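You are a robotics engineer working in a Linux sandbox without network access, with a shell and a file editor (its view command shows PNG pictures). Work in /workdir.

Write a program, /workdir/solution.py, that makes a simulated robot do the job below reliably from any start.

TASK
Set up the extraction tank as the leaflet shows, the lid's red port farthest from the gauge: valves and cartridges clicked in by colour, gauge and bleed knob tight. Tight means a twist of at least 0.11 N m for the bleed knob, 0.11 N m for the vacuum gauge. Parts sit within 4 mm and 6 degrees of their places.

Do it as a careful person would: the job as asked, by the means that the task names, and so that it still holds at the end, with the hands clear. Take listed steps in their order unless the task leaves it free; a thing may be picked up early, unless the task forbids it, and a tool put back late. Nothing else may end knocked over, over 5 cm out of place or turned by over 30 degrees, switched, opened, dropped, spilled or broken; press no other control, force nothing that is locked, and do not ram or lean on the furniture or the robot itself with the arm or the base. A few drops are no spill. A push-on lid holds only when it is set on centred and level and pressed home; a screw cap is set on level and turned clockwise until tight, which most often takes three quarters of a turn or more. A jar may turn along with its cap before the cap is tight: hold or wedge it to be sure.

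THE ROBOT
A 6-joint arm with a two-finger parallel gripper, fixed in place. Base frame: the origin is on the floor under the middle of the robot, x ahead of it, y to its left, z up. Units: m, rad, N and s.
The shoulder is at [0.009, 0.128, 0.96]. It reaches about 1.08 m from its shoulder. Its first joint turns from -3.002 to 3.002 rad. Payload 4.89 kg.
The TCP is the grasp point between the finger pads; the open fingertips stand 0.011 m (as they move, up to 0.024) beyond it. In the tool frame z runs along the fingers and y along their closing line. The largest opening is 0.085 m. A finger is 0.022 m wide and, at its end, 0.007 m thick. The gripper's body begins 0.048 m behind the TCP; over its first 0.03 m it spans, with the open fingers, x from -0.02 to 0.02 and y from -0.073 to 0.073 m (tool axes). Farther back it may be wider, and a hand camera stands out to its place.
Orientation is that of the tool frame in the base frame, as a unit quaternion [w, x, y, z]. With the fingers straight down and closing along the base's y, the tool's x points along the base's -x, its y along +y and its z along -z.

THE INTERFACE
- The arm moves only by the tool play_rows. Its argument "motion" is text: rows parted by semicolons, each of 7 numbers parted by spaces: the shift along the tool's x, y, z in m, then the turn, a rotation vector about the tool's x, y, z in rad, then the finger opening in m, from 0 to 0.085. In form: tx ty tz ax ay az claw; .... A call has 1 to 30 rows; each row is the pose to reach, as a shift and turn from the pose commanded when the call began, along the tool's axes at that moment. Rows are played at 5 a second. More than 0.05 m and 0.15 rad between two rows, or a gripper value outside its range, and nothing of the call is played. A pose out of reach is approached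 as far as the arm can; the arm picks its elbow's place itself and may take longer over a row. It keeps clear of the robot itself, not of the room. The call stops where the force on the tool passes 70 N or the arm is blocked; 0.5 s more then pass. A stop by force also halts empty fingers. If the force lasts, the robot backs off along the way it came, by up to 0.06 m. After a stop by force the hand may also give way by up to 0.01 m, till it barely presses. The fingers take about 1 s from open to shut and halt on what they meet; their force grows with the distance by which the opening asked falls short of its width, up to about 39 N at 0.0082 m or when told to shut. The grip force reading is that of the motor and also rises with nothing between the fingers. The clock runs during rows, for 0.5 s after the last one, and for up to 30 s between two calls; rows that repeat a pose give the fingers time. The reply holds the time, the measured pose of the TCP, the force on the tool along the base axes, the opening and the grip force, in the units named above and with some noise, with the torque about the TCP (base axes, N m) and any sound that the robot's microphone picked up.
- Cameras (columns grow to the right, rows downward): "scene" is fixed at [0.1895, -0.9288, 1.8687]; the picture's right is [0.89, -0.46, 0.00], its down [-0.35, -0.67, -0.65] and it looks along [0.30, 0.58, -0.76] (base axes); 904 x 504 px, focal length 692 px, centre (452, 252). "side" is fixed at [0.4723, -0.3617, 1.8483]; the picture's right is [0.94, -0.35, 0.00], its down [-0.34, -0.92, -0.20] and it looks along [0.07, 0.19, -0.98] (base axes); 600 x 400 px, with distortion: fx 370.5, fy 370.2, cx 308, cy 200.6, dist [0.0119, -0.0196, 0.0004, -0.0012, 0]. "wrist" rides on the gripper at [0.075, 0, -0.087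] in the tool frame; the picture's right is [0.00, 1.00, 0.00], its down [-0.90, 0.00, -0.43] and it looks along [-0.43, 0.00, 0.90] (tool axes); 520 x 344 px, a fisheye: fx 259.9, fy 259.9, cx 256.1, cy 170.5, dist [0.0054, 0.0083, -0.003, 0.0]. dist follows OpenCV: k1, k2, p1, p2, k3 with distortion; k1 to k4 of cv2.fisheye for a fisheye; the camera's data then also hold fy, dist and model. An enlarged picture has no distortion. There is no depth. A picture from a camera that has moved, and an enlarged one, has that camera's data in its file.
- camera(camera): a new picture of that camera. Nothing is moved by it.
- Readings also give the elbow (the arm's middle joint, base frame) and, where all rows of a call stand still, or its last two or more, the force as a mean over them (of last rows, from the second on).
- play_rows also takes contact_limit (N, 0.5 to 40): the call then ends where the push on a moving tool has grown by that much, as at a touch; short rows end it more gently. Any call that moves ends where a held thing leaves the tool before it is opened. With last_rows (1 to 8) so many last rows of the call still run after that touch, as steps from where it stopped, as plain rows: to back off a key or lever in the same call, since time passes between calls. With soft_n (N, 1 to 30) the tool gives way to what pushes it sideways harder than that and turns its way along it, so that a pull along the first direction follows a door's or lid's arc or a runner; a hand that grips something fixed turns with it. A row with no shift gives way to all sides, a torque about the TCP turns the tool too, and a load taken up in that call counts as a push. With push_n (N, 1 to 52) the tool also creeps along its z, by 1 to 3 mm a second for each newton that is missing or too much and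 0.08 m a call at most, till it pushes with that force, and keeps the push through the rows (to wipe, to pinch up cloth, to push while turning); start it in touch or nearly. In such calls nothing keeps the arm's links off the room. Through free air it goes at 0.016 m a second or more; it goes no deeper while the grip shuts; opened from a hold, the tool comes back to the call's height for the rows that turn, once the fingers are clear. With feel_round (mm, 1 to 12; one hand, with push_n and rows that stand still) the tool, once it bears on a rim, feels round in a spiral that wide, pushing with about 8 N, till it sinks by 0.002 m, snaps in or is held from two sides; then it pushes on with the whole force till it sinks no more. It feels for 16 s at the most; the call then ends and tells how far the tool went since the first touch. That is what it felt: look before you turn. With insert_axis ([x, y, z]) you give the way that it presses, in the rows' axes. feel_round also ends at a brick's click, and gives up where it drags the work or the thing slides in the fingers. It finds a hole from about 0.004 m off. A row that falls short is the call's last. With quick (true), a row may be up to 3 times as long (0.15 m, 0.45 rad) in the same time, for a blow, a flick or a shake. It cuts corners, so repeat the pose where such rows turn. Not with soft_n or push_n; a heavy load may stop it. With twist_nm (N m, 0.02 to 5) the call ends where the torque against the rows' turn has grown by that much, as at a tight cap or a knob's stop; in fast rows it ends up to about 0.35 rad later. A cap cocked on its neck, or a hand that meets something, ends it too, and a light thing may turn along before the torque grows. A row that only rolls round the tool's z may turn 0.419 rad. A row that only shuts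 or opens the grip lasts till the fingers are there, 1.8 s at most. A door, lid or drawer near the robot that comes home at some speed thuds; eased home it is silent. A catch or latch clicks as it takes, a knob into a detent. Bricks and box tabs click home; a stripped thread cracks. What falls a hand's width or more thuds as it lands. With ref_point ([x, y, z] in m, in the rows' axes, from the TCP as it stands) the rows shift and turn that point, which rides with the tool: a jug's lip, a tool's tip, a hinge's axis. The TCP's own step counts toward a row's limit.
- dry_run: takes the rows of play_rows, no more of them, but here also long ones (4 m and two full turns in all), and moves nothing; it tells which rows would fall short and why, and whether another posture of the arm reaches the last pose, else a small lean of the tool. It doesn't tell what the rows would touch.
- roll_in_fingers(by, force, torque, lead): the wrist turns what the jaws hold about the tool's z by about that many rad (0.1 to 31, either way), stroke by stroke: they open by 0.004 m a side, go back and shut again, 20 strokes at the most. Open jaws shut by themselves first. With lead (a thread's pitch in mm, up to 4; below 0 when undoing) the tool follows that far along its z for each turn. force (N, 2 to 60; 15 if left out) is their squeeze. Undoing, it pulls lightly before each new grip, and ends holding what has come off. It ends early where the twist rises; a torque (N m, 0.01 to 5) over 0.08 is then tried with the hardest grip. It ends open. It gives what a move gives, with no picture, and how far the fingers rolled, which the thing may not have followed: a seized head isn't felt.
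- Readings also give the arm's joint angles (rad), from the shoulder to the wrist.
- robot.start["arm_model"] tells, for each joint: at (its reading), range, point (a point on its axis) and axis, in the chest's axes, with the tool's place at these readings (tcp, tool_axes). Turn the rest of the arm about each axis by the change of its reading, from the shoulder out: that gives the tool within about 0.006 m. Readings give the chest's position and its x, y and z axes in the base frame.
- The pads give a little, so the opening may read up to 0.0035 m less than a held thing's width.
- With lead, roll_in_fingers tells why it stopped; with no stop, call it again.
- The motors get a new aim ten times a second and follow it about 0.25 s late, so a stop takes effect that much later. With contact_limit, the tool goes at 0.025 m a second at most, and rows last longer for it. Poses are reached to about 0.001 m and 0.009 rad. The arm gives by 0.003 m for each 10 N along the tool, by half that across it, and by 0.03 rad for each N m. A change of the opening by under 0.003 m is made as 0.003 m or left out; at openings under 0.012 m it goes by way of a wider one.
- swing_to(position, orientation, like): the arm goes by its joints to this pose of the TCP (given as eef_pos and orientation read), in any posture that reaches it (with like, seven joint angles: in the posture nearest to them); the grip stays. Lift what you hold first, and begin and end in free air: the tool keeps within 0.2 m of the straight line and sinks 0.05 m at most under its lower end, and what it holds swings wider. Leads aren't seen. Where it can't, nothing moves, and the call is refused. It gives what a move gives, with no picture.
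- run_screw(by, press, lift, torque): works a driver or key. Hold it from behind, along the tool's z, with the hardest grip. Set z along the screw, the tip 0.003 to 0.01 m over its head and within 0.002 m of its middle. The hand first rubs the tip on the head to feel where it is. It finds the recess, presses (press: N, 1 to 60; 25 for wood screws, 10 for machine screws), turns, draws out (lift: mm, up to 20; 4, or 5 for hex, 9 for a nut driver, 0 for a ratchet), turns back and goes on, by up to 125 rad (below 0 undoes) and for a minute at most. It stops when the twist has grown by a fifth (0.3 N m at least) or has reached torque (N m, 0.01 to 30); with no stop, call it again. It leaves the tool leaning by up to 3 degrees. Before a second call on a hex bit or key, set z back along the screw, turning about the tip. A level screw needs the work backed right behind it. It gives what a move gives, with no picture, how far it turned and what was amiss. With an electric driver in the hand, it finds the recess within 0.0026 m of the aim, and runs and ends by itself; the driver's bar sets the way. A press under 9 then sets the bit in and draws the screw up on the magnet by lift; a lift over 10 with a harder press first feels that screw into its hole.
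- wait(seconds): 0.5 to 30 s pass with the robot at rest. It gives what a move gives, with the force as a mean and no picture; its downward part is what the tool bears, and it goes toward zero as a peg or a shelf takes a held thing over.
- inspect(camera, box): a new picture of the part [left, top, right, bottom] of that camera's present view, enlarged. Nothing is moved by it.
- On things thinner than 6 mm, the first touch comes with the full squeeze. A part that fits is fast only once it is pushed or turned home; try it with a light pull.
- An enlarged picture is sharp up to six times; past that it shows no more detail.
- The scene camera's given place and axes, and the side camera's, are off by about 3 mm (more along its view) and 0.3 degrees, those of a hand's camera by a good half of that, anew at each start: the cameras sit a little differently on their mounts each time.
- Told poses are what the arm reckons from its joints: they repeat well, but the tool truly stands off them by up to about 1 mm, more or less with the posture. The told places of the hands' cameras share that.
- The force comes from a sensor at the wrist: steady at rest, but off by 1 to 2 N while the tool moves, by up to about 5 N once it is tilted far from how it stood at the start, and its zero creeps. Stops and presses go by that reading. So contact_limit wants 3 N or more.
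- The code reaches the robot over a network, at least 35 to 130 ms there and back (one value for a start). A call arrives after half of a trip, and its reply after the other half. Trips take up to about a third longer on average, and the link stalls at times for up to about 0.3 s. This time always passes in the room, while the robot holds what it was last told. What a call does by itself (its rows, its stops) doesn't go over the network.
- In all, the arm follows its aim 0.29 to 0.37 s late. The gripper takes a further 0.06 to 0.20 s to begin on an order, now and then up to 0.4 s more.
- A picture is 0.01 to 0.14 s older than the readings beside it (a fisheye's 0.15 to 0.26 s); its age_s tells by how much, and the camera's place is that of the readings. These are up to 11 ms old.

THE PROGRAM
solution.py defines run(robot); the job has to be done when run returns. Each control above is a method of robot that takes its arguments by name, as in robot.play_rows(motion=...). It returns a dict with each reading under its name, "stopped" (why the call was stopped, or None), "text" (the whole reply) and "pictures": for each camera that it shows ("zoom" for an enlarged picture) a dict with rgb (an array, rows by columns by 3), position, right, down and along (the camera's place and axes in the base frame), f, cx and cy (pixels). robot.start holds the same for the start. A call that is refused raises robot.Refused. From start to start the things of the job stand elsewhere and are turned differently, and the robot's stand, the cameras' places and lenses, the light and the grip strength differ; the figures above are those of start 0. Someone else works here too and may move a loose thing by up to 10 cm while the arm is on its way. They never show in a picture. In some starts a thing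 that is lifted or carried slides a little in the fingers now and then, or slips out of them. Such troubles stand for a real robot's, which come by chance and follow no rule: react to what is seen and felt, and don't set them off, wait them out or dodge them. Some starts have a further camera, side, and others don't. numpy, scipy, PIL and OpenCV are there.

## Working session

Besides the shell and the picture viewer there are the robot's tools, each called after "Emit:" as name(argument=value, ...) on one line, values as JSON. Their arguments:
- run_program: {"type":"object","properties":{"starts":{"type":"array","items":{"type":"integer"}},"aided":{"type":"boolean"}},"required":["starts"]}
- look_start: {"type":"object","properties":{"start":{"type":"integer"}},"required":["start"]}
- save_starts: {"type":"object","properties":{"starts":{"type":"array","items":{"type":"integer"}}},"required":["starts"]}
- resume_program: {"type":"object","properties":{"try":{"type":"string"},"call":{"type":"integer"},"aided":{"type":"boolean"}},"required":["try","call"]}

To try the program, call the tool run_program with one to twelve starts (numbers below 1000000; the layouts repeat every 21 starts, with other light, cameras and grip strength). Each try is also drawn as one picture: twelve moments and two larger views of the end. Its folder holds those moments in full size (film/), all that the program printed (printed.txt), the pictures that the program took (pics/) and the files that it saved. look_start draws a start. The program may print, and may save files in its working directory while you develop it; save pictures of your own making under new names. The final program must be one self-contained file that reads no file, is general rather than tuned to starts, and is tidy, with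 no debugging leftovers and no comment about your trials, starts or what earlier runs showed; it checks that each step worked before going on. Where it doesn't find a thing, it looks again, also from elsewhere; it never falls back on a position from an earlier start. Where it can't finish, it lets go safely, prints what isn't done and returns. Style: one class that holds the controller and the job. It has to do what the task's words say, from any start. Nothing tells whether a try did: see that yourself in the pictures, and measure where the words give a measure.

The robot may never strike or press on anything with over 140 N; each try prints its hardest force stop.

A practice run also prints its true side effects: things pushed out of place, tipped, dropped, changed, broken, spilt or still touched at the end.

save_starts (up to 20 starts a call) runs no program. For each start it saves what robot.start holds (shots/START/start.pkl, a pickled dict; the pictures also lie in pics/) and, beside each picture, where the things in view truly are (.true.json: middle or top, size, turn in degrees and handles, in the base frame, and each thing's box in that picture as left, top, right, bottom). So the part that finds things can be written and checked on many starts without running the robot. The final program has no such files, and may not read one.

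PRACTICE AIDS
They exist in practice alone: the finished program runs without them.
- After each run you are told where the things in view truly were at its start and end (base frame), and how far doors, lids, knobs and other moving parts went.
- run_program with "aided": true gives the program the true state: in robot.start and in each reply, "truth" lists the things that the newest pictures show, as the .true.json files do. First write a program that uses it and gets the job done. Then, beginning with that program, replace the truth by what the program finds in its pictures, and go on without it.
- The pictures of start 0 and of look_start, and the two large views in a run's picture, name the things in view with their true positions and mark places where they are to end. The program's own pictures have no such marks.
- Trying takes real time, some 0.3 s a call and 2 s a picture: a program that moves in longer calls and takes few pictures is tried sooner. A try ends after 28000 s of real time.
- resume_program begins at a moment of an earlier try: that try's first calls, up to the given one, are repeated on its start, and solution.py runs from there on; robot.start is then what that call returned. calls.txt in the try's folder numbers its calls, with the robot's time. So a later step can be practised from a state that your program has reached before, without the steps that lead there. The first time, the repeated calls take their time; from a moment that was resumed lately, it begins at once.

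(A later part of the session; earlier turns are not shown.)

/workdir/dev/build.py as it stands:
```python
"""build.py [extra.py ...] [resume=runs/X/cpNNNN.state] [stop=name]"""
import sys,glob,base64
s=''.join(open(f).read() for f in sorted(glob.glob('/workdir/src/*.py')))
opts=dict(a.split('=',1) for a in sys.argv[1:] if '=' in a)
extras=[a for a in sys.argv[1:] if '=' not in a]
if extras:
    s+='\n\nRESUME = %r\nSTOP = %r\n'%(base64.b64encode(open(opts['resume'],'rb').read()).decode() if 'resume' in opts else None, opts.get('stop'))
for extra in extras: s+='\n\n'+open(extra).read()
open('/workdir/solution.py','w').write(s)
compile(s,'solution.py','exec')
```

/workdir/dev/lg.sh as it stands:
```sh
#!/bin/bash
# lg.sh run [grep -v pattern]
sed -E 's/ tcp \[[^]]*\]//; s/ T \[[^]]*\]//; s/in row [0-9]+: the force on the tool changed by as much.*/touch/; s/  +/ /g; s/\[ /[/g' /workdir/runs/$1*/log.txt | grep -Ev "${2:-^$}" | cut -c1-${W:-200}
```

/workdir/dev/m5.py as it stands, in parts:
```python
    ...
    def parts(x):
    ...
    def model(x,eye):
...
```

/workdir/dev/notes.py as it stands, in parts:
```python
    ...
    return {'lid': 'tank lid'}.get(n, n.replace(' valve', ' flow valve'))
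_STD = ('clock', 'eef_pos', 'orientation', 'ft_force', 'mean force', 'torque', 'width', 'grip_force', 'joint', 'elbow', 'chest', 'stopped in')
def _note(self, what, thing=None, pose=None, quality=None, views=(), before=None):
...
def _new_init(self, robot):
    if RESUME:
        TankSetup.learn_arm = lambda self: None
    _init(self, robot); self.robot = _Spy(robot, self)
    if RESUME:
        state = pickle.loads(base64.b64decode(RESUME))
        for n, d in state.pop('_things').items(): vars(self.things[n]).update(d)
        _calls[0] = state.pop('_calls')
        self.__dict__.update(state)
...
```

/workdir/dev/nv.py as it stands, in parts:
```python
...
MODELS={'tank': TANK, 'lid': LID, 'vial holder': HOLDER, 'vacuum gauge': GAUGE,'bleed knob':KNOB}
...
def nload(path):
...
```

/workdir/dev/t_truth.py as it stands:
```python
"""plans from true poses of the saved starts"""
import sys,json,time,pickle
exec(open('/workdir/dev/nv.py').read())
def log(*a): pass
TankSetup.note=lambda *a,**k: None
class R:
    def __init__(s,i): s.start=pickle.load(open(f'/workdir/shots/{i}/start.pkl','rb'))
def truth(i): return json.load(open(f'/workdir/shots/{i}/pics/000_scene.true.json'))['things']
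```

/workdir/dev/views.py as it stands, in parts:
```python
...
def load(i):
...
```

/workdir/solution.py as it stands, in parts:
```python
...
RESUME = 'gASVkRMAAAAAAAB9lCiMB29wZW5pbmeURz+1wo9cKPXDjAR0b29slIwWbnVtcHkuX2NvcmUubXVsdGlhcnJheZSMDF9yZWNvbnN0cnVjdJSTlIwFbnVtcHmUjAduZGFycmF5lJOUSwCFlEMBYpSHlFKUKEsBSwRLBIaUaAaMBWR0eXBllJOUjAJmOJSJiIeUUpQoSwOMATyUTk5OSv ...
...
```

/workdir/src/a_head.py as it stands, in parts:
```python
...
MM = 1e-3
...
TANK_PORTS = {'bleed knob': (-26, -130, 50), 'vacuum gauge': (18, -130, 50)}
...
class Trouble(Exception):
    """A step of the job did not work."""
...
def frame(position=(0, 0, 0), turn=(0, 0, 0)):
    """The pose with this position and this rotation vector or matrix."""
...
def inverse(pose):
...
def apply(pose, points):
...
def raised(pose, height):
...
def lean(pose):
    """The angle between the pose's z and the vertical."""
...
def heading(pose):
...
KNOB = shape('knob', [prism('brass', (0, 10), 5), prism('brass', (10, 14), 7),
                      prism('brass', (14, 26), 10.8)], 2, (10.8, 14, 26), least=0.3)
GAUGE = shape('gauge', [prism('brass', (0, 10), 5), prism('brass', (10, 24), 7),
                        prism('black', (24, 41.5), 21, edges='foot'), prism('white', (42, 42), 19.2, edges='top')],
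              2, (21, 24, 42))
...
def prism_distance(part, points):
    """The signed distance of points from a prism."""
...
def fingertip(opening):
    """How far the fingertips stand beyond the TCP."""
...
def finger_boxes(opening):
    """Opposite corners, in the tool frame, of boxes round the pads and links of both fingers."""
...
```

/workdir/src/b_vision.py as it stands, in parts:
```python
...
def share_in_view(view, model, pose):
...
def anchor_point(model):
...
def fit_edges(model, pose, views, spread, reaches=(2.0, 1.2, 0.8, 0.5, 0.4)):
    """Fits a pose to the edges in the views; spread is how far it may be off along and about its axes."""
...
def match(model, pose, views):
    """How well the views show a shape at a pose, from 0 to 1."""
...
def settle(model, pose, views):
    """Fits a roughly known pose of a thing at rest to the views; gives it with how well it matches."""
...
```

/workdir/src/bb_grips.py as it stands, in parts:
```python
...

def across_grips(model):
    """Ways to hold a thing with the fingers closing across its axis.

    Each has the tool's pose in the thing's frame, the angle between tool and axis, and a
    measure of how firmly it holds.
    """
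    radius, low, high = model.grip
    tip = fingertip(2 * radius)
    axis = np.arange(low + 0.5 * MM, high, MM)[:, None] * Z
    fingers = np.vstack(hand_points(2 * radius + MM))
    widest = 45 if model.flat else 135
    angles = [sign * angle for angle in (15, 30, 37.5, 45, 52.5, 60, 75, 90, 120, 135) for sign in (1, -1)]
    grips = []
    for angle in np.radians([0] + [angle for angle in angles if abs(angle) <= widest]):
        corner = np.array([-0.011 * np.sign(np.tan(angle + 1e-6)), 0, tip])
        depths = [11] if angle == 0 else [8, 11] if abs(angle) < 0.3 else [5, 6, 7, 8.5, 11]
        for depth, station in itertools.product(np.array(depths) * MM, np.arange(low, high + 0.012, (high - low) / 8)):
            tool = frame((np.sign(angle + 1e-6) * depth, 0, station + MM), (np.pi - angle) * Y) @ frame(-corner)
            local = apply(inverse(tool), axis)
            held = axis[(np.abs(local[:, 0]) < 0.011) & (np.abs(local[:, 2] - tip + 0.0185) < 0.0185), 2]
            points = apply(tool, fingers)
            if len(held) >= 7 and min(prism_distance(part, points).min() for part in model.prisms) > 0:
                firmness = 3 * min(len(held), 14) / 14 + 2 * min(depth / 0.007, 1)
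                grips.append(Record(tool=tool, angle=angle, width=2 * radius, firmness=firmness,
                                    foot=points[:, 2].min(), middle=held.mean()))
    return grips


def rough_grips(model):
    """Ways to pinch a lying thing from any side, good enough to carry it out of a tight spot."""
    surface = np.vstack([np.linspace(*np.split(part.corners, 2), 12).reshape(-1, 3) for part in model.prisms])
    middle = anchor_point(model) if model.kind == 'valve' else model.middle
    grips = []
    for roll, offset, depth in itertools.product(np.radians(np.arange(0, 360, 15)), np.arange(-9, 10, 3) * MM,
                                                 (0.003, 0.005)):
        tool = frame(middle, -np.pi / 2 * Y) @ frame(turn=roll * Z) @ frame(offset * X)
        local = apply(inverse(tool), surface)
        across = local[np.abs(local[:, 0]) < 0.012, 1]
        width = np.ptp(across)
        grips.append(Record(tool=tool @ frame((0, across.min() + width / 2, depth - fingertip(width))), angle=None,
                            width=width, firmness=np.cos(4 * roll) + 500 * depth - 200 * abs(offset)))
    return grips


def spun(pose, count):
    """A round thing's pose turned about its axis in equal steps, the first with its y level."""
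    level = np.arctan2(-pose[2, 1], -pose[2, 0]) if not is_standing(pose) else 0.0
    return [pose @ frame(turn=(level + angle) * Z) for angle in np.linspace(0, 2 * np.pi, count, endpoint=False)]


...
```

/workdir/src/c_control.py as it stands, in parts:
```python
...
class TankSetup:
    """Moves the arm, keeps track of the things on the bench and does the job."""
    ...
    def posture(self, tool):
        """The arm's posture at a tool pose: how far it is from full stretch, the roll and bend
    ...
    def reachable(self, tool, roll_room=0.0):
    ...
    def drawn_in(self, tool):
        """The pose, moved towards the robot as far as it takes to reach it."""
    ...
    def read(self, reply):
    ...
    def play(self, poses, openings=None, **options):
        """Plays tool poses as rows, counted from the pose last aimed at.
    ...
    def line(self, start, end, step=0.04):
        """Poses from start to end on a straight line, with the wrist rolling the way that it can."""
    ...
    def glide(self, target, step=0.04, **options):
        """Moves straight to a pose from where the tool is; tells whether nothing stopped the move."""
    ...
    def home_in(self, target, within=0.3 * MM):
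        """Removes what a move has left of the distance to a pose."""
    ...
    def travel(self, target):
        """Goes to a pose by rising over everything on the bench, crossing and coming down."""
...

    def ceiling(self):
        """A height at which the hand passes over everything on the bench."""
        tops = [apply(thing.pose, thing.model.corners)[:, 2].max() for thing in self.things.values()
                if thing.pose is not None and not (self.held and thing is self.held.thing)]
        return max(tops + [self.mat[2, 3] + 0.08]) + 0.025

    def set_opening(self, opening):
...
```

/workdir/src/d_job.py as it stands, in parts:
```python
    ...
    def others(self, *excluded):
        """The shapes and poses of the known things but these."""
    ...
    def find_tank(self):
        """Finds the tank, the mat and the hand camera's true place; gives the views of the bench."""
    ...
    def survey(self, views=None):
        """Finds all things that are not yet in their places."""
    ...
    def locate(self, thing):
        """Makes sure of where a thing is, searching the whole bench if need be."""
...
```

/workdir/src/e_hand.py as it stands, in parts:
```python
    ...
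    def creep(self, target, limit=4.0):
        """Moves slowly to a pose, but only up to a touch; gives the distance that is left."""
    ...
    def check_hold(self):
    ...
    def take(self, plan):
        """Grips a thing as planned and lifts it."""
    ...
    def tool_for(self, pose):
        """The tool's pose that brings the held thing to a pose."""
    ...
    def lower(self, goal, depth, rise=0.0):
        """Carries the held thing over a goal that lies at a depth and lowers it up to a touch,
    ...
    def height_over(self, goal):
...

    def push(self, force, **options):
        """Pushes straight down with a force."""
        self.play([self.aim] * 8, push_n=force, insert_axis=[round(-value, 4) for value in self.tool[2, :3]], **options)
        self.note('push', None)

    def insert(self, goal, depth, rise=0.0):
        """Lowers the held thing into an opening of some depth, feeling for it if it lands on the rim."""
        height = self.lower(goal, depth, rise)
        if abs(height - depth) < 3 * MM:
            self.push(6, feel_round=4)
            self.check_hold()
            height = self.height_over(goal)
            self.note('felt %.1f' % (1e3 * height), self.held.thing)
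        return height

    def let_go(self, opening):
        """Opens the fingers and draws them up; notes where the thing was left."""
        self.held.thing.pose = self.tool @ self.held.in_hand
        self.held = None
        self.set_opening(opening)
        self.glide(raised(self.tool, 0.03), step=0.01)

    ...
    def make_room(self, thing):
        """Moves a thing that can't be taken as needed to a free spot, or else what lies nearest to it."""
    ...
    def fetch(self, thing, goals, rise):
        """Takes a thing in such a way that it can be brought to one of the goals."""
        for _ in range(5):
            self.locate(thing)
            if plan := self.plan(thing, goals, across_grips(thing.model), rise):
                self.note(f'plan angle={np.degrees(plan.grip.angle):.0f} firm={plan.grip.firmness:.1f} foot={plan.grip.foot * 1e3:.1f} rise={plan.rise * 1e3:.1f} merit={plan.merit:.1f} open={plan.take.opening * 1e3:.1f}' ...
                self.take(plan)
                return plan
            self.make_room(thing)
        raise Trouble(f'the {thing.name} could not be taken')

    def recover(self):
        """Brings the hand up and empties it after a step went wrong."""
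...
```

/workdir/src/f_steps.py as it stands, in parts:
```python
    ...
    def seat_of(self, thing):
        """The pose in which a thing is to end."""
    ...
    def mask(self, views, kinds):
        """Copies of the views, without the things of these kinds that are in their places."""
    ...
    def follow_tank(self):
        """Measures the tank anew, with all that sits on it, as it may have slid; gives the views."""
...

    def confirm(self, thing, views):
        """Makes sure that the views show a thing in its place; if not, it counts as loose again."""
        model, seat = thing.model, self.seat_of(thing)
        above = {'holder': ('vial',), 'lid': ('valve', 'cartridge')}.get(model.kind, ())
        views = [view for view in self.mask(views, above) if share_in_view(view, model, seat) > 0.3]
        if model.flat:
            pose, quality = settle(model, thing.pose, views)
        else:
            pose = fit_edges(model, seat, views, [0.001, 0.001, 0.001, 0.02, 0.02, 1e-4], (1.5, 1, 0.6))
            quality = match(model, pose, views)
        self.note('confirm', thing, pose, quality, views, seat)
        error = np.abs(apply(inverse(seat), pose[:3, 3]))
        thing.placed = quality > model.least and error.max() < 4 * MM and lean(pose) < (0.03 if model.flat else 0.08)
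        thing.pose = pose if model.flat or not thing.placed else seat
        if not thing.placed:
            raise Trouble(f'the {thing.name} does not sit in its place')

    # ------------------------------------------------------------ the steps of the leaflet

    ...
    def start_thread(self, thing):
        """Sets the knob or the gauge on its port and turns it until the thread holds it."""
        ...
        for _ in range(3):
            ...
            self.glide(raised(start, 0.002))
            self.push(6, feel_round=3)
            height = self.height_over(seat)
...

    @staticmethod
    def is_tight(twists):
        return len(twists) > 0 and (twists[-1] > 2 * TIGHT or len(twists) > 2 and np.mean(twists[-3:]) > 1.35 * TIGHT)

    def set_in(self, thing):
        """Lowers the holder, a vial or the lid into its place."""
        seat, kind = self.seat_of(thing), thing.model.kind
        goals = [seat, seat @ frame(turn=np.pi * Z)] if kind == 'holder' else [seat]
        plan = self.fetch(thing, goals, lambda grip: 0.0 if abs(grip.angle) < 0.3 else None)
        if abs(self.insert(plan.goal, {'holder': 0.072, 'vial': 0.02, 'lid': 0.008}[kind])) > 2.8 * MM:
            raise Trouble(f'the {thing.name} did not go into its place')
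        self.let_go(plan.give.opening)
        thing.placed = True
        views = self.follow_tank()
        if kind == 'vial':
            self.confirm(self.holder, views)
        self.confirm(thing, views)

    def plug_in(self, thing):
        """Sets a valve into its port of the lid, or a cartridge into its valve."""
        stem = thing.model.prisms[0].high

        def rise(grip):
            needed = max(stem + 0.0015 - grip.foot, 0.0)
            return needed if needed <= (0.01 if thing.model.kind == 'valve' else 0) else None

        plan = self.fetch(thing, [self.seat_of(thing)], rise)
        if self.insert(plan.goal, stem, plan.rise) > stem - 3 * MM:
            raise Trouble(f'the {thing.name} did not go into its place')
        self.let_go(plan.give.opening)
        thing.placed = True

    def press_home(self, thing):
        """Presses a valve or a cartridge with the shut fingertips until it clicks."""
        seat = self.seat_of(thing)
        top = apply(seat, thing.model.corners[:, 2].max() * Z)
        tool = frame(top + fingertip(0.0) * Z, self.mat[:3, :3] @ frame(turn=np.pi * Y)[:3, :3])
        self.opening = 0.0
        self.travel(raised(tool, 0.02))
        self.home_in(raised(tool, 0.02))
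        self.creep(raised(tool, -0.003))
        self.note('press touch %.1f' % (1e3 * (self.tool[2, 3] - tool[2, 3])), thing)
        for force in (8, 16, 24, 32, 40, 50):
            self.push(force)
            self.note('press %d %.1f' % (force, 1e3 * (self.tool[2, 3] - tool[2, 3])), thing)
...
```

```bash
cd /workdir && python3 - <<'E'
def sub(f,a,b):
    s=open(f).read(); assert s.count(a)==1,(f,a,s.count(a)); open(f,'w').write(s.replace(a,b))
s=open('src/bb_grips.py').read()
i,j=s.index('def rough_grips'),s.index('def spun')
s=s[:i]+'''def rough_grips(model):
    """Ways to pinch a lying thing from any side, good enough to carry it out of a tight spot."""
    surface = np.vstack([np.linspace(*np.split(part.corners, 2), 12).reshape(-1, 3) for part in model.prisms])
    middle = anchor_point(model) if model.kind == 'valve' else model.middle
    grips = []
    for roll, offset in itertools.product(np.radians(np.arange(0, 360, 15)), np.arange(-9, 10, 3) * MM):
        upright = frame(middle, -np.pi / 2 * Y) @ frame(turn=roll * Z) @ frame(offset * X)
        local = apply(inverse(upright), surface)
        across = local[np.abs(local[:, 0]) < 0.012, 1]
        width = np.ptp(across)
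        for depth, tilt in ((0.005, 0), (0.003, 0), (0.0035, 0.28), (0.0035, -0.28)):
            tool = upright @ frame((0, across.min() + width / 2, depth), tilt * Y) @ frame(-fingertip(width) * Z)
            firmness = np.cos(4 * roll) + 500 * (depth - abs(offset * tilt)) - 200 * abs(offset)
            grips.append(Record(tool=tool, angle=None, width=width, firmness=firmness))
    return grips


'''+s[j:]
open('src/bb_grips.py','w').write(s)
E
python3 dev/t_rand.py 'red valve' 60 > /tmp/r1.txt & python3 dev/t_rand.py 'vial 1' 40 > /tmp/r2.txt; wait; sed 's/np.float64//g' /tmp/r1.txt /tmp/r2.txt | grep -v '^rough .*(3[5-9]'
```

```text
rough [-64. -56.   8.] -16 2.0 (20, (1.2), (2.8)) 2.6
rough [57. 71.  8.] 42 0.3 (22, (1.2), (3.3)) 2.2
rough [64. 90.  8.] -150 1.8 (22, (0.2), (2.8)) 2.0
NONE [ -10. -162.    8.] -175 3.2 None 2.4
rough [  -6. -170.    8.] 170 2.1 (22, (-1.8), (2.7)) 2.6
red valve {'across': 28, 'rough': 31, 'NONE': 1}
rough [-141.  189.   10.] 90 5.7 (56, (3.5), (3.0)) 4.5
rough [ 70. -51.  10.] -59 4.6 (58, (0.8), (3.4)) 2.3
rough [-62. -23.  10.] 74 2.6 (59, (2.4), (3.3)) 2.5
rough [ 59. -60.  10.] -97 3.9 (56, (2.9), (2.9)) 2.7
rough [  5. 132.  10.] -42 4.2 (47, (1.5), (3.3)) 2.4
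rough [-90. 224.  10.] -97 1.5 (56, (2.3), (3.0)) 1.9
rough [-163. -339.   10.] -95 1.3 (56, (2.3), (2.9)) 1.7
rough [-60.  89.  10.] -101 5.5 (56, (3.5), (3.4)) 3.5
vial 1 {'across': 31, 'rough': 9}
```

```bash
cd /workdir && python3 - <<'E'
exec(open('/workdir/dev/t_truth.py').read())
M=pickle.load(open('/workdir/dev/mats.pkl','rb'))
for i in range(20):
    job=TankSetup(R(i)); m=M[i]; m=m if isinstance(m,np.ndarray) and m.shape==(4,4) else m[0]
    def sl(p,sp=0): return round(1e3*job.posture(m@frame(p,np.pi*Y)).slack)
    print(i,(m[:3,3]*1e3).round(),round(np.degrees(heading(m))),'ports',[sl(np.array(p)*MM+0.05*Z) for p in TANK_PORTS.values()],'valve',[sl((0,y,0.106+0.024+0.02)) for y in (0.072,-0.072)],'cart',[sl((0,y,0.171+0.024+0.02)) for y in (0.072,-0.072)])
E
```

```text
0 [ 793. -151.  750.] 0 ports [148, 107] valve [159, 131] cart [138, 110]
1 [837. 155. 750.] 0 ports [157, 113] valve [88, 115] cart [69, 95]
2 [794. -56. 750.] 1 ports [174, 131] valve [161, 149] cart [140, 128]
3 [745.  49. 750.] 0 ports [243, 200] valve [199, 209] cart [176, 186]
4 [790.  55. 750.] 0 ports [198, 155] valve [154, 164] cart [133, 143]
5 [831.  43. 750.] 0 ports [158, 114] valve [117, 125] cart [97, 105]
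6 [805. 205. 750.] 0 ports [186, 142] valve [102, 140] cart [82, 119]
7 [832. 148. 750.] 1 ports [160, 116] valve [94, 119] cart [75, 99]
8 [839.  99. 750.] 0 ports [155, 111] valve [100, 117] cart [80, 98]
9 [799.  97. 750.] 0 ports [194, 150] valve [138, 157] cart [118, 136]
10 [787. 197. 750.] 0 ports [204, 161] valve [121, 158] cart [101, 137]
11 [843.  55. 750.] 0 ports [147, 104] valve [104, 114] cart [84, 94]
12 [ 598. -596.  750.] -45 ports [113, 70] valve [94, 87] cart [75, 68]
13 [ 845. -105.  750.] 0 ports [114, 72] valve [111, 93] cart [92, 74]
14 [ 813. -390.  750.] -45 ports [115, 71] valve [26, 68] cart [8, 49]
15 [846.  43. 750.] 0 ports [143, 99] valve [102, 110] cart [83, 90]
16 [828.  47. 750.] 0 ports [160, 116] valve [119, 127] cart [99, 107]
17 [ 845. -106.  750.] -1 ports [115, 72] valve [110, 93] cart [91, 74]
18 [753.  94. 750.] -1 ports [241, 197] valve [181, 202] cart [159, 179]
19 [793. 201. 750.] 0 ports [197, 154] valve [114, 152] cart [94, 131]
```

```bash
cd /workdir && python3 - <<'E'
def sub(f,a,b):
    s=open(f).read(); assert s.count(a)==1,(f,a,s.count(a)); open(f,'w').write(s.replace(a,b))
s=open('src/f_steps.py').read()
i,j=s.index('    def confirm('),s.index('    # ------------------------------------------------------------ the steps of')
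s=s[:i]+'''    def sits(self, thing, pose, slack=0.0):
        """Whether a pose is a thing's place, or that up to some slack above it."""
        local = inverse(self.seat_of(thing)) @ pose
        is_turned = thing is self.lid and abs(heading(local)) > 0.1
        return (np.linalg.norm(local[:2, 3]) < 4 * MM and -4 * MM < local[2, 3] < 4 * MM + slack
                and lean(pose) < (0.03 if thing.model.flat else 0.08 + 6 * slack) and not is_turned)

    def is_seen_seated(self, thing, views):
        """Whether the views show a thing in its place; if so, its pose is brought up to date."""
        model, seat = thing.model, self.seat_of(thing)
        above = {'holder': ('vial',), 'lid': ('valve', 'cartridge')}.get(model.kind, ())
        views = [view for view in self.mask(views, above) if share_in_view(view, model, seat) > 0.3]
        if model.flat:
            pose, quality = settle(model, thing.pose, views)
        else:
            pose = fit_edges(model, seat, views, [0.001, 0.001, 0.001, 0.02, 0.02, 1e-4], (1.5, 1, 0.6))
            quality = match(model, pose, views)
        self.note('confirm', thing, pose, quality, views, seat)
        if quality < model.least or not self.sits(thing, pose):
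            return False
        thing.pose = pose if model.flat else seat
        return True

'''+s[j:]
i=s.index('    def set_in(')
s=s[:i]+'''    def set_in(self, thing):
        """Lowers the holder, a vial or the lid into its place."""
        seat, kind = self.seat_of(thing), thing.model.kind
        goals = [seat, seat @ frame(turn=np.pi * Z)] if kind == 'holder' else [seat]
        plan = self.fetch(thing, goals, lambda grip: 0.0 if abs(grip.angle) < 0.3 else None)
        if abs(self.insert(plan.goal, {'holder': 0.072, 'vial': 0.02, 'lid': 0.008}[kind])) > 2.8 * MM:
            raise Trouble(f'the {thing.name} did not go into its place')
        self.let_go(plan.give.opening)
        thing.placed = True

    def look_over(self, thing):
        """Makes sure by sight that the holder, a vial or the lid sits in its place."""
        views = self.follow_tank()
        if thing.model.kind == 'vial':
            self.is_seen_seated(self.holder, views)
        if not self.is_seen_seated(thing, views):
            thing.placed = False
            raise Trouble(f'the {thing.name} does not sit in its place')

    def plug_in(self, thing):
        """Sticks a valve into its port of the lid, or a cartridge into its valve."""
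        stem = thing.model.prisms[0].high

        def rise(grip):
            needed = max(stem + 0.0015 - grip.foot, 0.0)
            return needed if needed <= (0.01 if thing.model.kind == 'valve' else 0) else None

        plan = self.fetch(thing, [self.seat_of(thing)], rise)
        if self.insert(plan.goal, stem, plan.rise) > stem - 2 * MM:
            raise Trouble(f'the {thing.name} did not go into its place')
        self.creep(self.tool_for(raised(plan.goal, plan.rise)), 8)
        self.note('stuck %.1f' % (1e3 * self.height_over(plan.goal)), thing)
        self.let_go(plan.give.opening)
        thing.placed = True

    def pressing_hand(self, point):
        """The tool's pose, leaning no more than the arm's reach asks for, whose shut fingertips rest on a point."""
        outward = self.posture(frame(point, np.pi * Y)).outward
        facing = frame(point, np.arctan2(outward[1], outward[0]) * Z)
        for tilt in np.arange(0, 0.7, 0.1):
            edge = np.array([0, 0.007 * (tilt > 0), fingertip(0.0)])
            tool = facing @ frame(turn=-tilt * Y) @ frame(turn=np.pi / 2 * Z) @ frame(turn=np.pi * Y) @ frame(-edge)
            if self.reachable(raised(tool, 0.04)):
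                break
        return tool

    def press_home(self, thing):
        """Presses a valve or a cartridge with the shut fingertips, ever harder, until it clicks."""
        seat, stem = self.seat_of(thing), thing.model.prisms[0].high
        tool = self.pressing_hand(apply(seat, thing.model.corners[:, 2].max() * Z))
        self.set_opening(0.0)
        self.travel(raised(tool, stem + 0.006))
        self.home_in(raised(tool, stem + 0.006))
        self.creep(raised(tool, -0.004))
        thing.placed = -0.003 < self.tool[2, 3] - tool[2, 3] < stem
        self.note('press touch %.1f' % (1e3 * (self.tool[2, 3] - tool[2, 3])), thing)
        if not thing.placed:
            raise Trouble(f'the {thing.name} does not stand in its place')
        for force in (14, 26, 38, 50, 50):
            self.push(force)
            self.note('press %d %.1f' % (force, 1e3 * (self.tool[2, 3] - tool[2, 3])), thing)
            if self.heard_click():
                break
        height = self.tool[2, 3] - tool[2, 3]
        thing.placed = -0.004 < height < 0.0015
        self.glide(raised(self.tool, 0.04), step=0.01)
        if not thing.placed:
            raise Trouble(f'the {thing.name} did not click in')
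        thing.pose = seat
        self.is_seen_seated(thing, self.follow_tank())

    def heard_click(self):
        return any(sound in self.reply['text'].partition('heard')[2] for sound in ('snap', 'click'))

    def attempt(self, place, thing, finish):
        """Puts a thing in its place and finishes that step, trying again if something goes wrong."""
        for number in range(8):
            try:
                if number:
                    self.recover()
                    self.follow_tank()
                if not thing.placed:
                    self.locate(thing)
                    has_stem = thing.model.kind in ('knob', 'gauge', 'valve', 'cartridge')
                    thing.placed = self.sits(thing, thing.pose, has_stem * (thing.model.prisms[0].high - 0.005))
                if not thing.placed:
                    place(thing)
                finish(thing)
                thing.done = True
                return
            except (Trouble, self.robot.Refused) as trouble:
                self.note(f'TROUBLE {trouble}')
        raise Trouble(f'the {thing.name} could not be put in its place')

    def of_kind(self, kind):
        """The things of a kind, those that stand highest first, as they are most in the way of the others."""
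        things = [thing for thing in self.things.values() if thing.model.kind == kind]
        return sorted(things, key=lambda thing: 0 if thing.pose is None else -self.top(thing))

    def work(self):
        """Does the steps of the leaflet, and again those that a last look leaves in doubt."""
        screwing, setting = (self.start_thread, self.tighten), (self.set_in, self.look_over)
        plugging = self.plug_in, self.press_home
        steps = dict(knob=screwing, gauge=screwing, holder=setting, vial=setting, lid=setting,
                     valve=plugging, cartridge=plugging)
        if self.mat is None:
            self.survey(self.find_tank())
        for _ in range(3):
            for kind, (place, finish) in steps.items():
                for thing in self.of_kind(kind):
                    if not thing.done:
                        self.attempt(place, thing, finish)
            views = self.follow_tank()
            for thing in self.of_kind('cartridge'):
                thing.placed = thing.done = self.is_seen_seated(thing, views)
            if not self.undone():
                return

    def undone(self):
        return [thing.name for thing in self.things.values() if thing is not self.tank and not thing.done]

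    def run(self):
        """Does the job, leaves the hand empty and clear, and tells how it went."""
        try:
            self.work()
        except (Trouble, self.robot.Refused) as trouble:
            print(f'Stopped: {trouble}.')
        if self.mat is not None:
            with contextlib.suppress(Trouble, self.robot.Refused):
                self.recover()
                self.glide(self.drawn_in(raised(self.tool, 0.05)))
        print(f'Not done: {", ".join(self.undone())}.' if self.undone() else 'The tank is set up.')


def run(robot):
    TankSetup(robot).run()
'''
open('src/f_steps.py','w').write(s)
sub('src/e_hand.py','''        for _ in range(5):
            self.locate(thing)
            if plan''','''        for _ in range(5):
            if plan''')
sub('src/e_hand.py','''            self.make_room(thing)
        raise''','''            self.make_room(thing)
            self.locate(thing)
        raise''')
sub('src/c_control.py','''        tops = [apply(thing.pose, thing.model.corners)[:, 2].max() for thing in self.things.values()
''','''        tops = [self.top(thing) for thing in self.things.values()
''')
sub('src/c_control.py','''    def ceiling(self):''','''    @staticmethod
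    def top(thing):
        return apply(thing.pose, thing.model.corners)[:, 2].max()

    def ceiling(self):''')
sub('src/e_hand.py',"if abs(height - depth) < 3 * MM:","if abs(height - depth) < 2 * MM:")
E
python3 dev/build.py dev/notes.py resume=runs/021_start0/cp0541.state
```

```text
(no output)
```

Emit:
resume_program(try="021_start0", call=541, aided=true)

```text
start 0: the program ran to its end; ended at 1567 s after 359 calls; force stops 1, the hardest at 70 N; side effects: none; picture: runs/022_start0/film.png
truly, at the start (base frame, m): vial holder middle [0.582, 0.186, 0.781], turned -97.0 degrees; collecting vial middle [0.724, -0.32, 0.776], turned 90.0 degrees; collecting vial middle [0.616, -0.221, 0.776], turned 28.0 degrees; collecting vial middle [0.687, -0.315, 0.776], turned -139.0 degrees; collecting vial middle [0.565, -0.505, 0.776], turned 5.0 degrees; tank lid middle [0.767, 0.1, 0.776], turned -90.0 degrees; red flow valve middle [0.648, 0.058, 0.756], turned -120.0 degrees; red cartridge middle [0.701, -0.423, 0.757], turned 72.0 degrees; yellow flow valve middle [0.706, 0.165, 0.756], turned 77.0 degrees; yellow cartridge middle [0.69, -0.544, 0.757], turned -172.0 degrees; green flow valve middle [0.634, -0.006, 0.756], turned 4.0 degrees; green cartridge middle [0.717, -0.357, 0.757], turned 105.0 degrees; blue flow valve middle [0.677, 0.126, 0.768], turned -90.0 degrees; blue cartridge middle [0.667, -0.464, 0.788], turned -90.0 degrees; bleed knob middle [0.742, -0.586, 0.753], turned 162.0 degrees; vacuum gauge middle [0.774, -0.428, 0.769], turned -36.0 degrees
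truly, at the end (base frame, m): vial holder middle [0.795, -0.152, 0.789], turned -90.0 degrees; collecting vial middle [0.795, -0.185, 0.787], turned 76.0 degrees; collecting vial middle [0.795, -0.08, 0.787], turned -2.0 degrees; collecting vial middle [0.796, -0.12, 0.787], turned -137.0 degrees; collecting vial middle [0.796, -0.224, 0.787], turned -10.0 degrees; tank lid middle [0.794, -0.152, 0.842], turned -90.0 degrees; red flow valve middle [0.794, -0.08, 0.836], turned -81.0 degrees; red cartridge middle [0.699, -0.423, 0.757], turned 154.0 degrees; yellow flow valve middle [0.794, -0.12, 0.836], turned -67.0 degrees; yellow cartridge middle [0.69, -0.542, 0.757], turned 106.0 degrees; green flow valve middle [0.794, -0.184, 0.836], turned -55.0 degrees; green cartridge middle [0.719, -0.357, 0.757], turned 25.0 degrees; blue flow valve middle [0.794, -0.224, 0.836], turned -120.0 degrees; blue cartridge middle [0.667, -0.465, 0.788], turned -90.0 degrees; bleed knob middle [0.767, -0.281, 0.801], turned 166.0 degrees; vacuum gauge middle [0.811, -0.281, 0.809], turned -44.0 degrees
Stopped: the blue cartridge could not be put in its place.
Not done: red cartridge, yellow cartridge, green cartridge, blue cartridge.
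```

```bash
cd /workdir; W=200 dev/lg.sh 022 "late|closed| push |follow" | head -90
```

```text
== checkpoint 541 before blue valve
[981|550] examine blue valve at [678.1 125.6 768.7] tilt 0.0 q 0.89 | err [1.1 -0.4 0.7] tilt 0 (1)
[981|550] plan angle=0 firm=4.8 foot=23.0 rise=0.0 merit=11.3 open=34.7 blue valve w 0.0 F [0.4 -0.5 0.2] 
[1002|563] in hand blue valve at [794.5 -224.2 870.7] tilt 0.6 q 0.74 moved [0.4 0.5 -0.6] [-0. 0.7 -0. ] | err [1.5 -0.2 0.7] tilt 0 (3)
[1005|565] lowered 12.1 blue valve w 16.9 F [1.1 -0.6 -1.3] touch
[1007|566] stuck 6.0 blue valve w 16.9 F [1.5 -0.4 -0.2] touch
[1021|575] press touch 5.3 blue valve w 0.0 F [0.9 -0.2 0.2] touch
[1024|576] press 14 3.8 blue valve w 0.0 F [0. 0.2 12.2] 
 call 577 play_rows: heard: snap / stopped in row 3: the force on the tool passed its limit at 70 N (the readings are from after the stop); the commanded pose is now the measured one
[1025|577] press 26 -0.8 blue valve w 0.0 F [-0.6 0.4 16.8] in row 3: the force on the tool passed its limit at heard: snap / stops so far: 1, the hardest at 70 N
[1034|584] confirm blue valve at [793. -223.6 836.9] tilt 0.0 q 0.98 moved [0.1 0.1 -0.1] [-0. 0. -0.] | err [1. 0.4 0.9] tilt 0 (5)
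== checkpoint 584 before green valve
[1045|593] examine green valve at [634.8 -3.1 757.6] tilt 94.1 q 0.86 | err [0.8 -0.1 0.6] tilt 94 (6)
[1045|593] plan angle=-45 firm=5.0 foot=13.5 rise=8.0 merit=8.1 open=34.7 green valve w 0.0 F [0.3 -0.5 -0.3] stops so far: 1, the hardest at 70 N
[1069|606] in hand green valve at [794. -185.5 871.1] tilt 0.5 q 0.81 moved [0.4 0.3 0.3] [-0.3 0.1 0. ] | err [1. -0.5 0.1] tilt 2 (8)
[1075|611] lowered 12.4 green valve w 16.9 F [-0.1 0.3 1.5] touch
[1076|612] stuck 10.9 green valve w 16.9 F [0.3 0.5 8.6] stops so far: 1, the hardest at 70 N
[1088|617] press touch 14.5 green valve w 0.0 F [1.7 -0.6 1.7] touch
[1090|618] press 14 12.0 green valve w 0.0 F [-0.3 2. 11.7] stops so far: 1, the hardest at 70 N
 call 619 play_rows: heard: snap
[1093|619] press 26 -1.1 green valve w 0.0 F [-2.7 2.2 17.8] heard: snap / stops so far: 1, the hardest at 70 N
[1103|626] confirm green valve at [794.3 -184.2 837. ] tilt 0.9 q 0.80 moved [-0. -0. -0.1] [0.2 0.9 0. ] | err [1.3 -0.2 1. ] tilt 1 (10)
== checkpoint 626 before yellow valve
[1114|635] examine yellow valve at [703.8 166.6 757.8] tilt 93.9 q 0.68 | err [0.8 -0.4 0.8] tilt 93 (11)
[1114|635] restage upright=False angle=None yellow valve w 0.0 F [0.7 -1. 0.3] stops so far: 1, the hardest at 70 N
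[1138|648] in hand yellow valve at [642.9 -150.2 772.9] tilt 89.6 q 0.92 moved [-0.3 0.4 -0.8] [-0.7 0.3 -0. ] | err [0.9 -0.2 0.9] tilt 89 (13)
[1143|653] lowered -0.5 yellow valve w 35.3 F [0.8 -0.7 0.6] touch
[1156|664] examine yellow valve at [642.3 -151. 757.6] tilt 93.1 q 0.44 | err [1.3 -0. 0.6] tilt 94 (14)
[1156|664] plan angle=-53 firm=5.0 foot=13.6 rise=7.9 merit=7.2 open=34.7 yellow valve w 46.8 F [0.8 -0.5 0.5] stops so far: 1, the hardest at 70 N
[1181|677] in hand yellow valve at [795.2 -119.5 872.3] tilt 0.2 q 0.86 moved [-0.4 0.5 -0.3] [-0.2 -0.2 -0. ] | err [1.2 0.5 -0.7] tilt 1 (16)
[1186|682] lowered 18.2 yellow valve w 16.6 F [-0.7 0. 0.3] touch
[1190|683] felt 12.3 yellow valve w 16.6 F [-1.6 0.1 4.1] in row 8: it sank and bears again, or is held from t the tool went since the first touch: [0.0, -0.0004, -0.0057] / stops so far: 1, the harde
[1191|684] stuck 9.4 yellow valve w 16.6 F [-0.2 0.1 0.4] touch
[1204|689] press touch 6.0 yellow valve w 0.0 F [1.1 -0.5 0.8] touch
[1206|690] press 14 4.1 yellow valve w 0.0 F [-0. 0.4 11.4] stops so far: 1, the hardest at 70 N
 call 691 play_rows: heard: snap
[1209|691] press 26 -0.9 yellow valve w 0.0 F [-3.6 1.7 22.6] heard: snap / stops so far: 1, the hardest at 70 N
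[1218|698] confirm yellow valve at [794.4 -119.9 837.2] tilt 0.9 q 0.40 moved [-0.2 -0.3 0.1] [-0.4 0.8 0. ] | err [0.4 0.1 1.2] tilt 0 (18)
== checkpoint 698 before blue cartridge
[1229|707] examine blue cartridge at [667.6 -464.5 788.5] tilt 0.0 q 0.83 | err [0.6 -0.5 0.5] tilt 0 (19)
[1229|707] plan angle=0 firm=5.0 foot=57.3 rise=0.0 merit=10.5 open=33.7 blue cartridge w 0.0 F [0.8 -0.1 0.2] stops so far: 1, the hardest at 70 N
[1251|716] TROUBLE the blue cartridge is not between the fingers w 19.4 F [1.2 -0.9 0. ] stops so far: 1, the hardest at 70 N
[1273|733] examine blue cartridge at [667.6 -464.6 788.7] tilt 0.0 q 0.86 | err [0.6 0.4 0.7] tilt 0 (22)
[1273|733] plan angle=0 firm=5.0 foot=41.5 rise=0.0 merit=10.5 open=33.7 blue cartridge w 25.9 F [1. -0.5 0.1] stops so far: 1, the hardest at 70 N
[1294|741] TROUBLE the blue cartridge is not between the fingers w 19.1 F [1.9 0. 0.4] stops so far: 1, the hardest at 70 N
[1317|758] examine blue cartridge at [667.4 -464.7 788.8] tilt 0.0 q 0.85 | err [0.4 0.3 0.8] tilt 0 (25)
[1317|758] plan angle=0 firm=5.0 foot=57.3 rise=0.0 merit=10.5 open=33.7 blue cartridge w 25.6 F [0.6 -0.2 0.2] stops so far: 1, the hardest at 70 N
[1339|767] TROUBLE the blue cartridge is not between the fingers w 19.4 F [1.6 -0.2 0.8] stops so far: 1, the hardest at 70 N
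[1361|784] examine blue cartridge at [667.4 -464.7 788.8] tilt 0.0 q 0.83 | err [0.4 0.3 0.8] tilt 0 (28)
[1361|784] plan angle=0 firm=5.0 foot=57.3 rise=0.0 merit=10.5 open=33.7 blue cartridge w 25.9 F [0.6 -0.5 0.3] stops so far: 1, the hardest at 70 N
[1383|793] TROUBLE the blue cartridge is not between the fingers w 19.4 F [1. -0.7 0.8] stops so far: 1, the hardest at 70 N
[1405|810] examine blue cartridge at [667.5 -464.5 788.7] tilt 0.0 q 0.85 | err [0.5 0.5 0.7] tilt 0 (31)
[1405|810] plan angle=0 firm=5.0 foot=41.5 rise=0.0 merit=10.5 open=33.7 blue cartridge w 25.9 F [1.4 -0.2 0.7] stops so far: 1, the hardest at 70 N
[1428|819] TROUBLE the blue cartridge is not between the fingers w 19.1 F [1.7 -0.3 1. ] stops so far: 1, the hardest at 70 N
[1451|836] examine blue cartridge at [667.3 -464.8 788.6] tilt 0.0 q 0.81 | err [0.3 0.2 0.6] tilt 0 (34)
[1451|836] plan angle=0 firm=5.0 foot=57.3 rise=0.0 merit=10.5 open=33.7 blue cartridge w 25.6 F [1. -0.2 1.2] stops so far: 1, the hardest at 70 N
[1473|845] TROUBLE the blue cartridge is not between the fingers w 19.4 F [1.3 -0.5 0.5] stops so far: 1, the hardest at 70 N
[1496|862] examine blue cartridge at [667.4 -464.8 788.8] tilt 0.0 q 0.85 | err [0.4 0.2 0.8] tilt 0 (37)
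[1496|862] plan angle=0 firm=5.0 foot=57.3 rise=0.0 merit=10.5 open=33.7 blue cartridge w 25.9 F [0.6 -0.3 0.6] stops so far: 1, the hardest at 70 N
[1518|871] TROUBLE the blue cartridge is not between the fingers w 19.4 F [1. -0. 1.2] stops so far: 1, the hardest at 70 N
[1540|888] examine blue cartridge at [667.3 -464.8 789.2] tilt 0.0 q 0.86 | err [0.3 0.2 1.2] tilt 0 (40)
[1540|888] plan angle=0 firm=5.0 foot=57.3 rise=0.0 merit=10.5 open=33.7 blue cartridge w 25.9 F [0.4 -0.3 0.1] stops so far: 1, the hardest at 70 N
[1562|897] TROUBLE the blue cartridge is not between the fingers w 19.4 F [1. -0.1 0.6] stops so far: 1, the hardest at 70 N
```

```bash
cd /workdir && python3 - <<'E'
def sub(f,a,b):
    s=open(f).read(); assert s.count(a)==1,(f,a,s.count(a)); open(f,'w').write(s.replace(a,b))
sub('src/bb_grips.py','''            if len(held) >= 7 and min(prism_distance(part, points).min() for part in model.prisms) > 0:
''','''            if len(held) >= 7 and is_clear(model, tool, points):
''')
sub('src/bb_grips.py','''def across_grips(model):''','''def is_clear(model, tool, finger_points):
    """Whether fingers that hold a thing by its grip keep off its other parts."""
    boxes = np.sort(finger_boxes(2 * model.grip[0] + MM), axis=1) + np.array([[-1], [1]]) * (0.002, 0, 0.002)
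    corners = apply(inverse(tool), model.corners)[:, None]
    return (not ((corners > boxes[:, 0]) & (corners < boxes[:, 1])).all(2).any()
            and min(prism_distance(part, finger_points).min() for part in model.prisms) > 0)


def across_grips(model):''')
s=open('src/e_hand.py').read()
i,j=s.index('    def push('),s.index('    def let_go(')
s=s[:i]+'''    def feel_round(self, radius):
        """Feels round with the held thing, pushing lightly downwards, until it sinks in."""
        down = [round(-value, 4) for value in self.tool[2, :3]]
        self.play([self.aim] * 8, push_n=6, insert_axis=down, feel_round=radius)
        self.check_hold()

    def insert(self, plan, depth, sunk):
        """Lowers the held thing into an opening of some depth until it is less than sunk above
        its goal, feeling for the opening if it lands on the rim."""
        if sunk < self.lower(plan.goal, depth, plan.rise) < depth + 3 * MM:
            self.feel_round(4)
            self.creep(self.tool_for(raised(plan.goal, plan.rise or -0.003)))
            self.note('felt %.1f' % (1e3 * self.height_over(plan.goal)), self.held.thing)
        if not -3 * MM < self.height_over(plan.goal) < sunk:
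            raise Trouble(f'the {plan.thing.name} did not go into its place')

'''+s[j:]
open('src/e_hand.py','w').write(s)
sub('src/f_steps.py',"self.push(6, feel_round=3)","self.feel_round(3)")
sub('src/f_steps.py','''        if abs(self.insert(plan.goal, {'holder': 0.072, 'vial': 0.02, 'lid': 0.008}[kind])) > 2.8 * MM:
            raise Trouble(f'the {thing.name} did not go into its place')
''','''        self.insert(plan, {'holder': 0.072, 'vial': 0.02, 'lid': 0.008}[kind], 2.8 * MM)
''')
sub('src/f_steps.py','''        if self.insert(plan.goal, stem, plan.rise) > stem - 2 * MM:
            raise Trouble(f'the {thing.name} did not go into its place')
''','''        self.insert(plan, stem, 0.75 * stem)
''')
sub('src/f_steps.py','''        for force in (14, 26, 38, 50, 50):
            self.push(force)
            self.note('press %d %.1f' % (force, 1e3 * (self.tool[2, 3] - tool[2, 3])), thing)
            if self.heard_click():
                break
''','''        for depth in np.arange(0.002, 0.018, 0.003):
            self.play(self.line(self.aim, raised(tool, -depth), 0.0015) + [raised(tool, -depth)] * 2)
            self.note('press %.0f %.1f' % (1e3 * depth, 1e3 * (self.tool[2, 3] - tool[2, 3])), thing)
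            if self.heard_click() or self.force[2] > 48:
                break
''')
sub('dev/notes.py',"'stopped in')","'stopped in', 'stops so far')")
sub('dev/notes.py',"""    if RESUME:
        TankSetup.learn_arm""","""    global RESUME
    if not robot.start.get('clock'): RESUME = None
    if RESUME:
        TankSetup.learn_arm""")
E
python3 - <<'E'
exec(open('/workdir/dev/t_truth.py').read())
import collections
for n in ('red cartridge','red valve','vial 1','bleed knob','vacuum gauge','lid','vial holder'):
    g=across_grips(MODELS[n]); print(n,len(g),sorted(collections.Counter(int(round(np.degrees(x.angle))) for x in g if x.angle>=0).items()))
print([ (round(x.foot*1e3,1),round(x.firmness,1)) for x in across_grips(GAUGE) if x.angle==0],[ (round(x.foot*1e3,1),round(x.firmness,1)) for x in across_grips(KNOB) if x.angle==0])
d=nload('022:19'); job=TankSetup(R(0)); job.mat=d.mat
for n,(p,pl) in d.things.items(): job.things[n].pose=p; job.things[n].placed=pl
for th in job.of_kind('cartridge'):
    t=time.time(); p=job.plan(th,[job.seat_of(th)],across_grips(th.model),lambda g:0.0 if g.foot>0.0105 else None)
    print(th.name,round(time.time()-t,1),p and (round(np.degrees(p.grip.angle)),round(p.grip.middle*1e3),round(p.grip.firmness,1),round(p.take.merit,1),round(p.give.merit,1),p.give.tool[:3,2]))
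    th.pose=job.seat_of(th)
E
python3 dev/build.py dev/notes.py resume=runs/022_start0/cp0698.state
```

```text
red cartridge 577 [(0, 1), (15, 4), (30, 27), (38, 32), (45, 33), (53, 32), (60, 32), (75, 35), (90, 25), (120, 30), (135, 33)]
red valve 793 [(0, 5), (15, 12), (30, 34), (38, 38), (45, 41), (53, 45), (60, 50), (75, 59), (90, 25), (120, 34), (135, 41)]
vial 1 777 [(0, 7), (15, 14), (30, 39), (38, 41), (45, 41), (53, 41), (60, 43), (75, 45), (90, 35), (120, 40), (135, 41)]
bleed knob 813 [(0, 3), (15, 10), (30, 32), (38, 37), (45, 42), (53, 47), (60, 54), (75, 70), (90, 15), (120, 32), (135, 42)]
vacuum gauge 801 [(0, 5), (15, 12), (30, 35), (38, 39), (45, 41), (53, 45), (60, 51), (75, 59), (90, 25), (120, 35), (135, 41)]
lid 114 [(0, 6), (15, 10), (30, 17), (38, 14), (45, 13)]
vial holder 255 [(0, 5), (15, 12), (30, 34), (38, 38), (45, 41)]
[(np.float64(25.1), 5.0), (np.float64(27.4), 5.0), (np.float64(29.6), 4.6), (np.float64(31.9), 4.1), (np.float64(34.1), 3.7)] [(np.float64(15.1), 4.4), (np.float64(16.6), 3.9), (np.float64(18.1), 3.7)]
blue cartridge 7.3 (30, 53, np.float64(5.0), np.float64(3.1), np.float64(1.5), array([ 0.5 , -0.  , -0.87]))
yellow cartridge 0.9 None
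green cartridge 1.5 (45, 49, np.float64(5.0), np.float64(2.6), np.float64(1.0), array([ 0.68, -0.18, -0.71]))
red cartridge 1.0 None
```

Emit:
resume_program(try="022_start0", call=698, aided=true)

```text
start 0: the program ran to its end; ended at 1475 s after 164 calls; force stops 1, the hardest at 70 N; side effects: none; picture: runs/023_start0/film.png
truly, at the start (base frame, m): vial holder middle [0.582, 0.186, 0.781], turned -97.0 degrees; collecting vial middle [0.724, -0.32, 0.776], turned 90.0 degrees; collecting vial middle [0.616, -0.221, 0.776], turned 28.0 degrees; collecting vial middle [0.687, -0.315, 0.776], turned -139.0 degrees; collecting vial middle [0.565, -0.505, 0.776], turned 5.0 degrees; tank lid middle [0.767, 0.1, 0.776], turned -90.0 degrees; red flow valve middle [0.648, 0.058, 0.756], turned -120.0 degrees; red cartridge middle [0.701, -0.423, 0.757], turned 72.0 degrees; yellow flow valve middle [0.706, 0.165, 0.756], turned 77.0 degrees; yellow cartridge middle [0.69, -0.544, 0.757], turned -172.0 degrees; green flow valve middle [0.634, -0.006, 0.756], turned 4.0 degrees; green cartridge middle [0.717, -0.357, 0.757], turned 105.0 degrees; blue flow valve middle [0.677, 0.126, 0.768], turned -90.0 degrees; blue cartridge middle [0.667, -0.464, 0.788], turned -90.0 degrees; bleed knob middle [0.742, -0.586, 0.753], turned 162.0 degrees; vacuum gauge middle [0.774, -0.428, 0.769], turned -36.0 degrees
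truly, at the end (base frame, m): vial holder middle [0.795, -0.153, 0.789], turned -90.0 degrees; tank lid middle [0.792, -0.172, 0.846], turned -91.0 degrees; red flow valve middle [0.793, -0.1, 0.837], turned -82.0 degrees; red cartridge middle [0.699, -0.423, 0.757], turned 154.0 degrees; yellow flow valve middle [0.793, -0.14, 0.839], turned -68.0 degrees; yellow cartridge middle [0.69, -0.542, 0.757], turned 106.0 degrees; green flow valve middle [0.792, -0.204, 0.842], turned -56.0 degrees; green cartridge middle [0.719, -0.357, 0.757], turned 25.0 degrees; blue flow valve middle [0.792, -0.244, 0.844], turned -103.0 degrees; blue cartridge middle [0.911, -0.197, 0.752], turned -42.0 degrees; bleed knob middle [0.766, -0.281, 0.801], turned 166.0 degrees; vacuum gauge middle [0.81, -0.281, 0.809], turned -44.0 degrees; glass tank middle [0.792, -0.185, 0.788], turned -90.0 degrees; teal work board middle [0.727, -0.17, 0.755], turned -90.0 degrees; extraction tank leaflet middle [1.043, -0.159, 0.873], turned -93.0 degrees
Stopped: the blue cartridge could not be put in its place.
Not done: red cartridge, yellow cartridge, green cartridge, blue cartridge.
```

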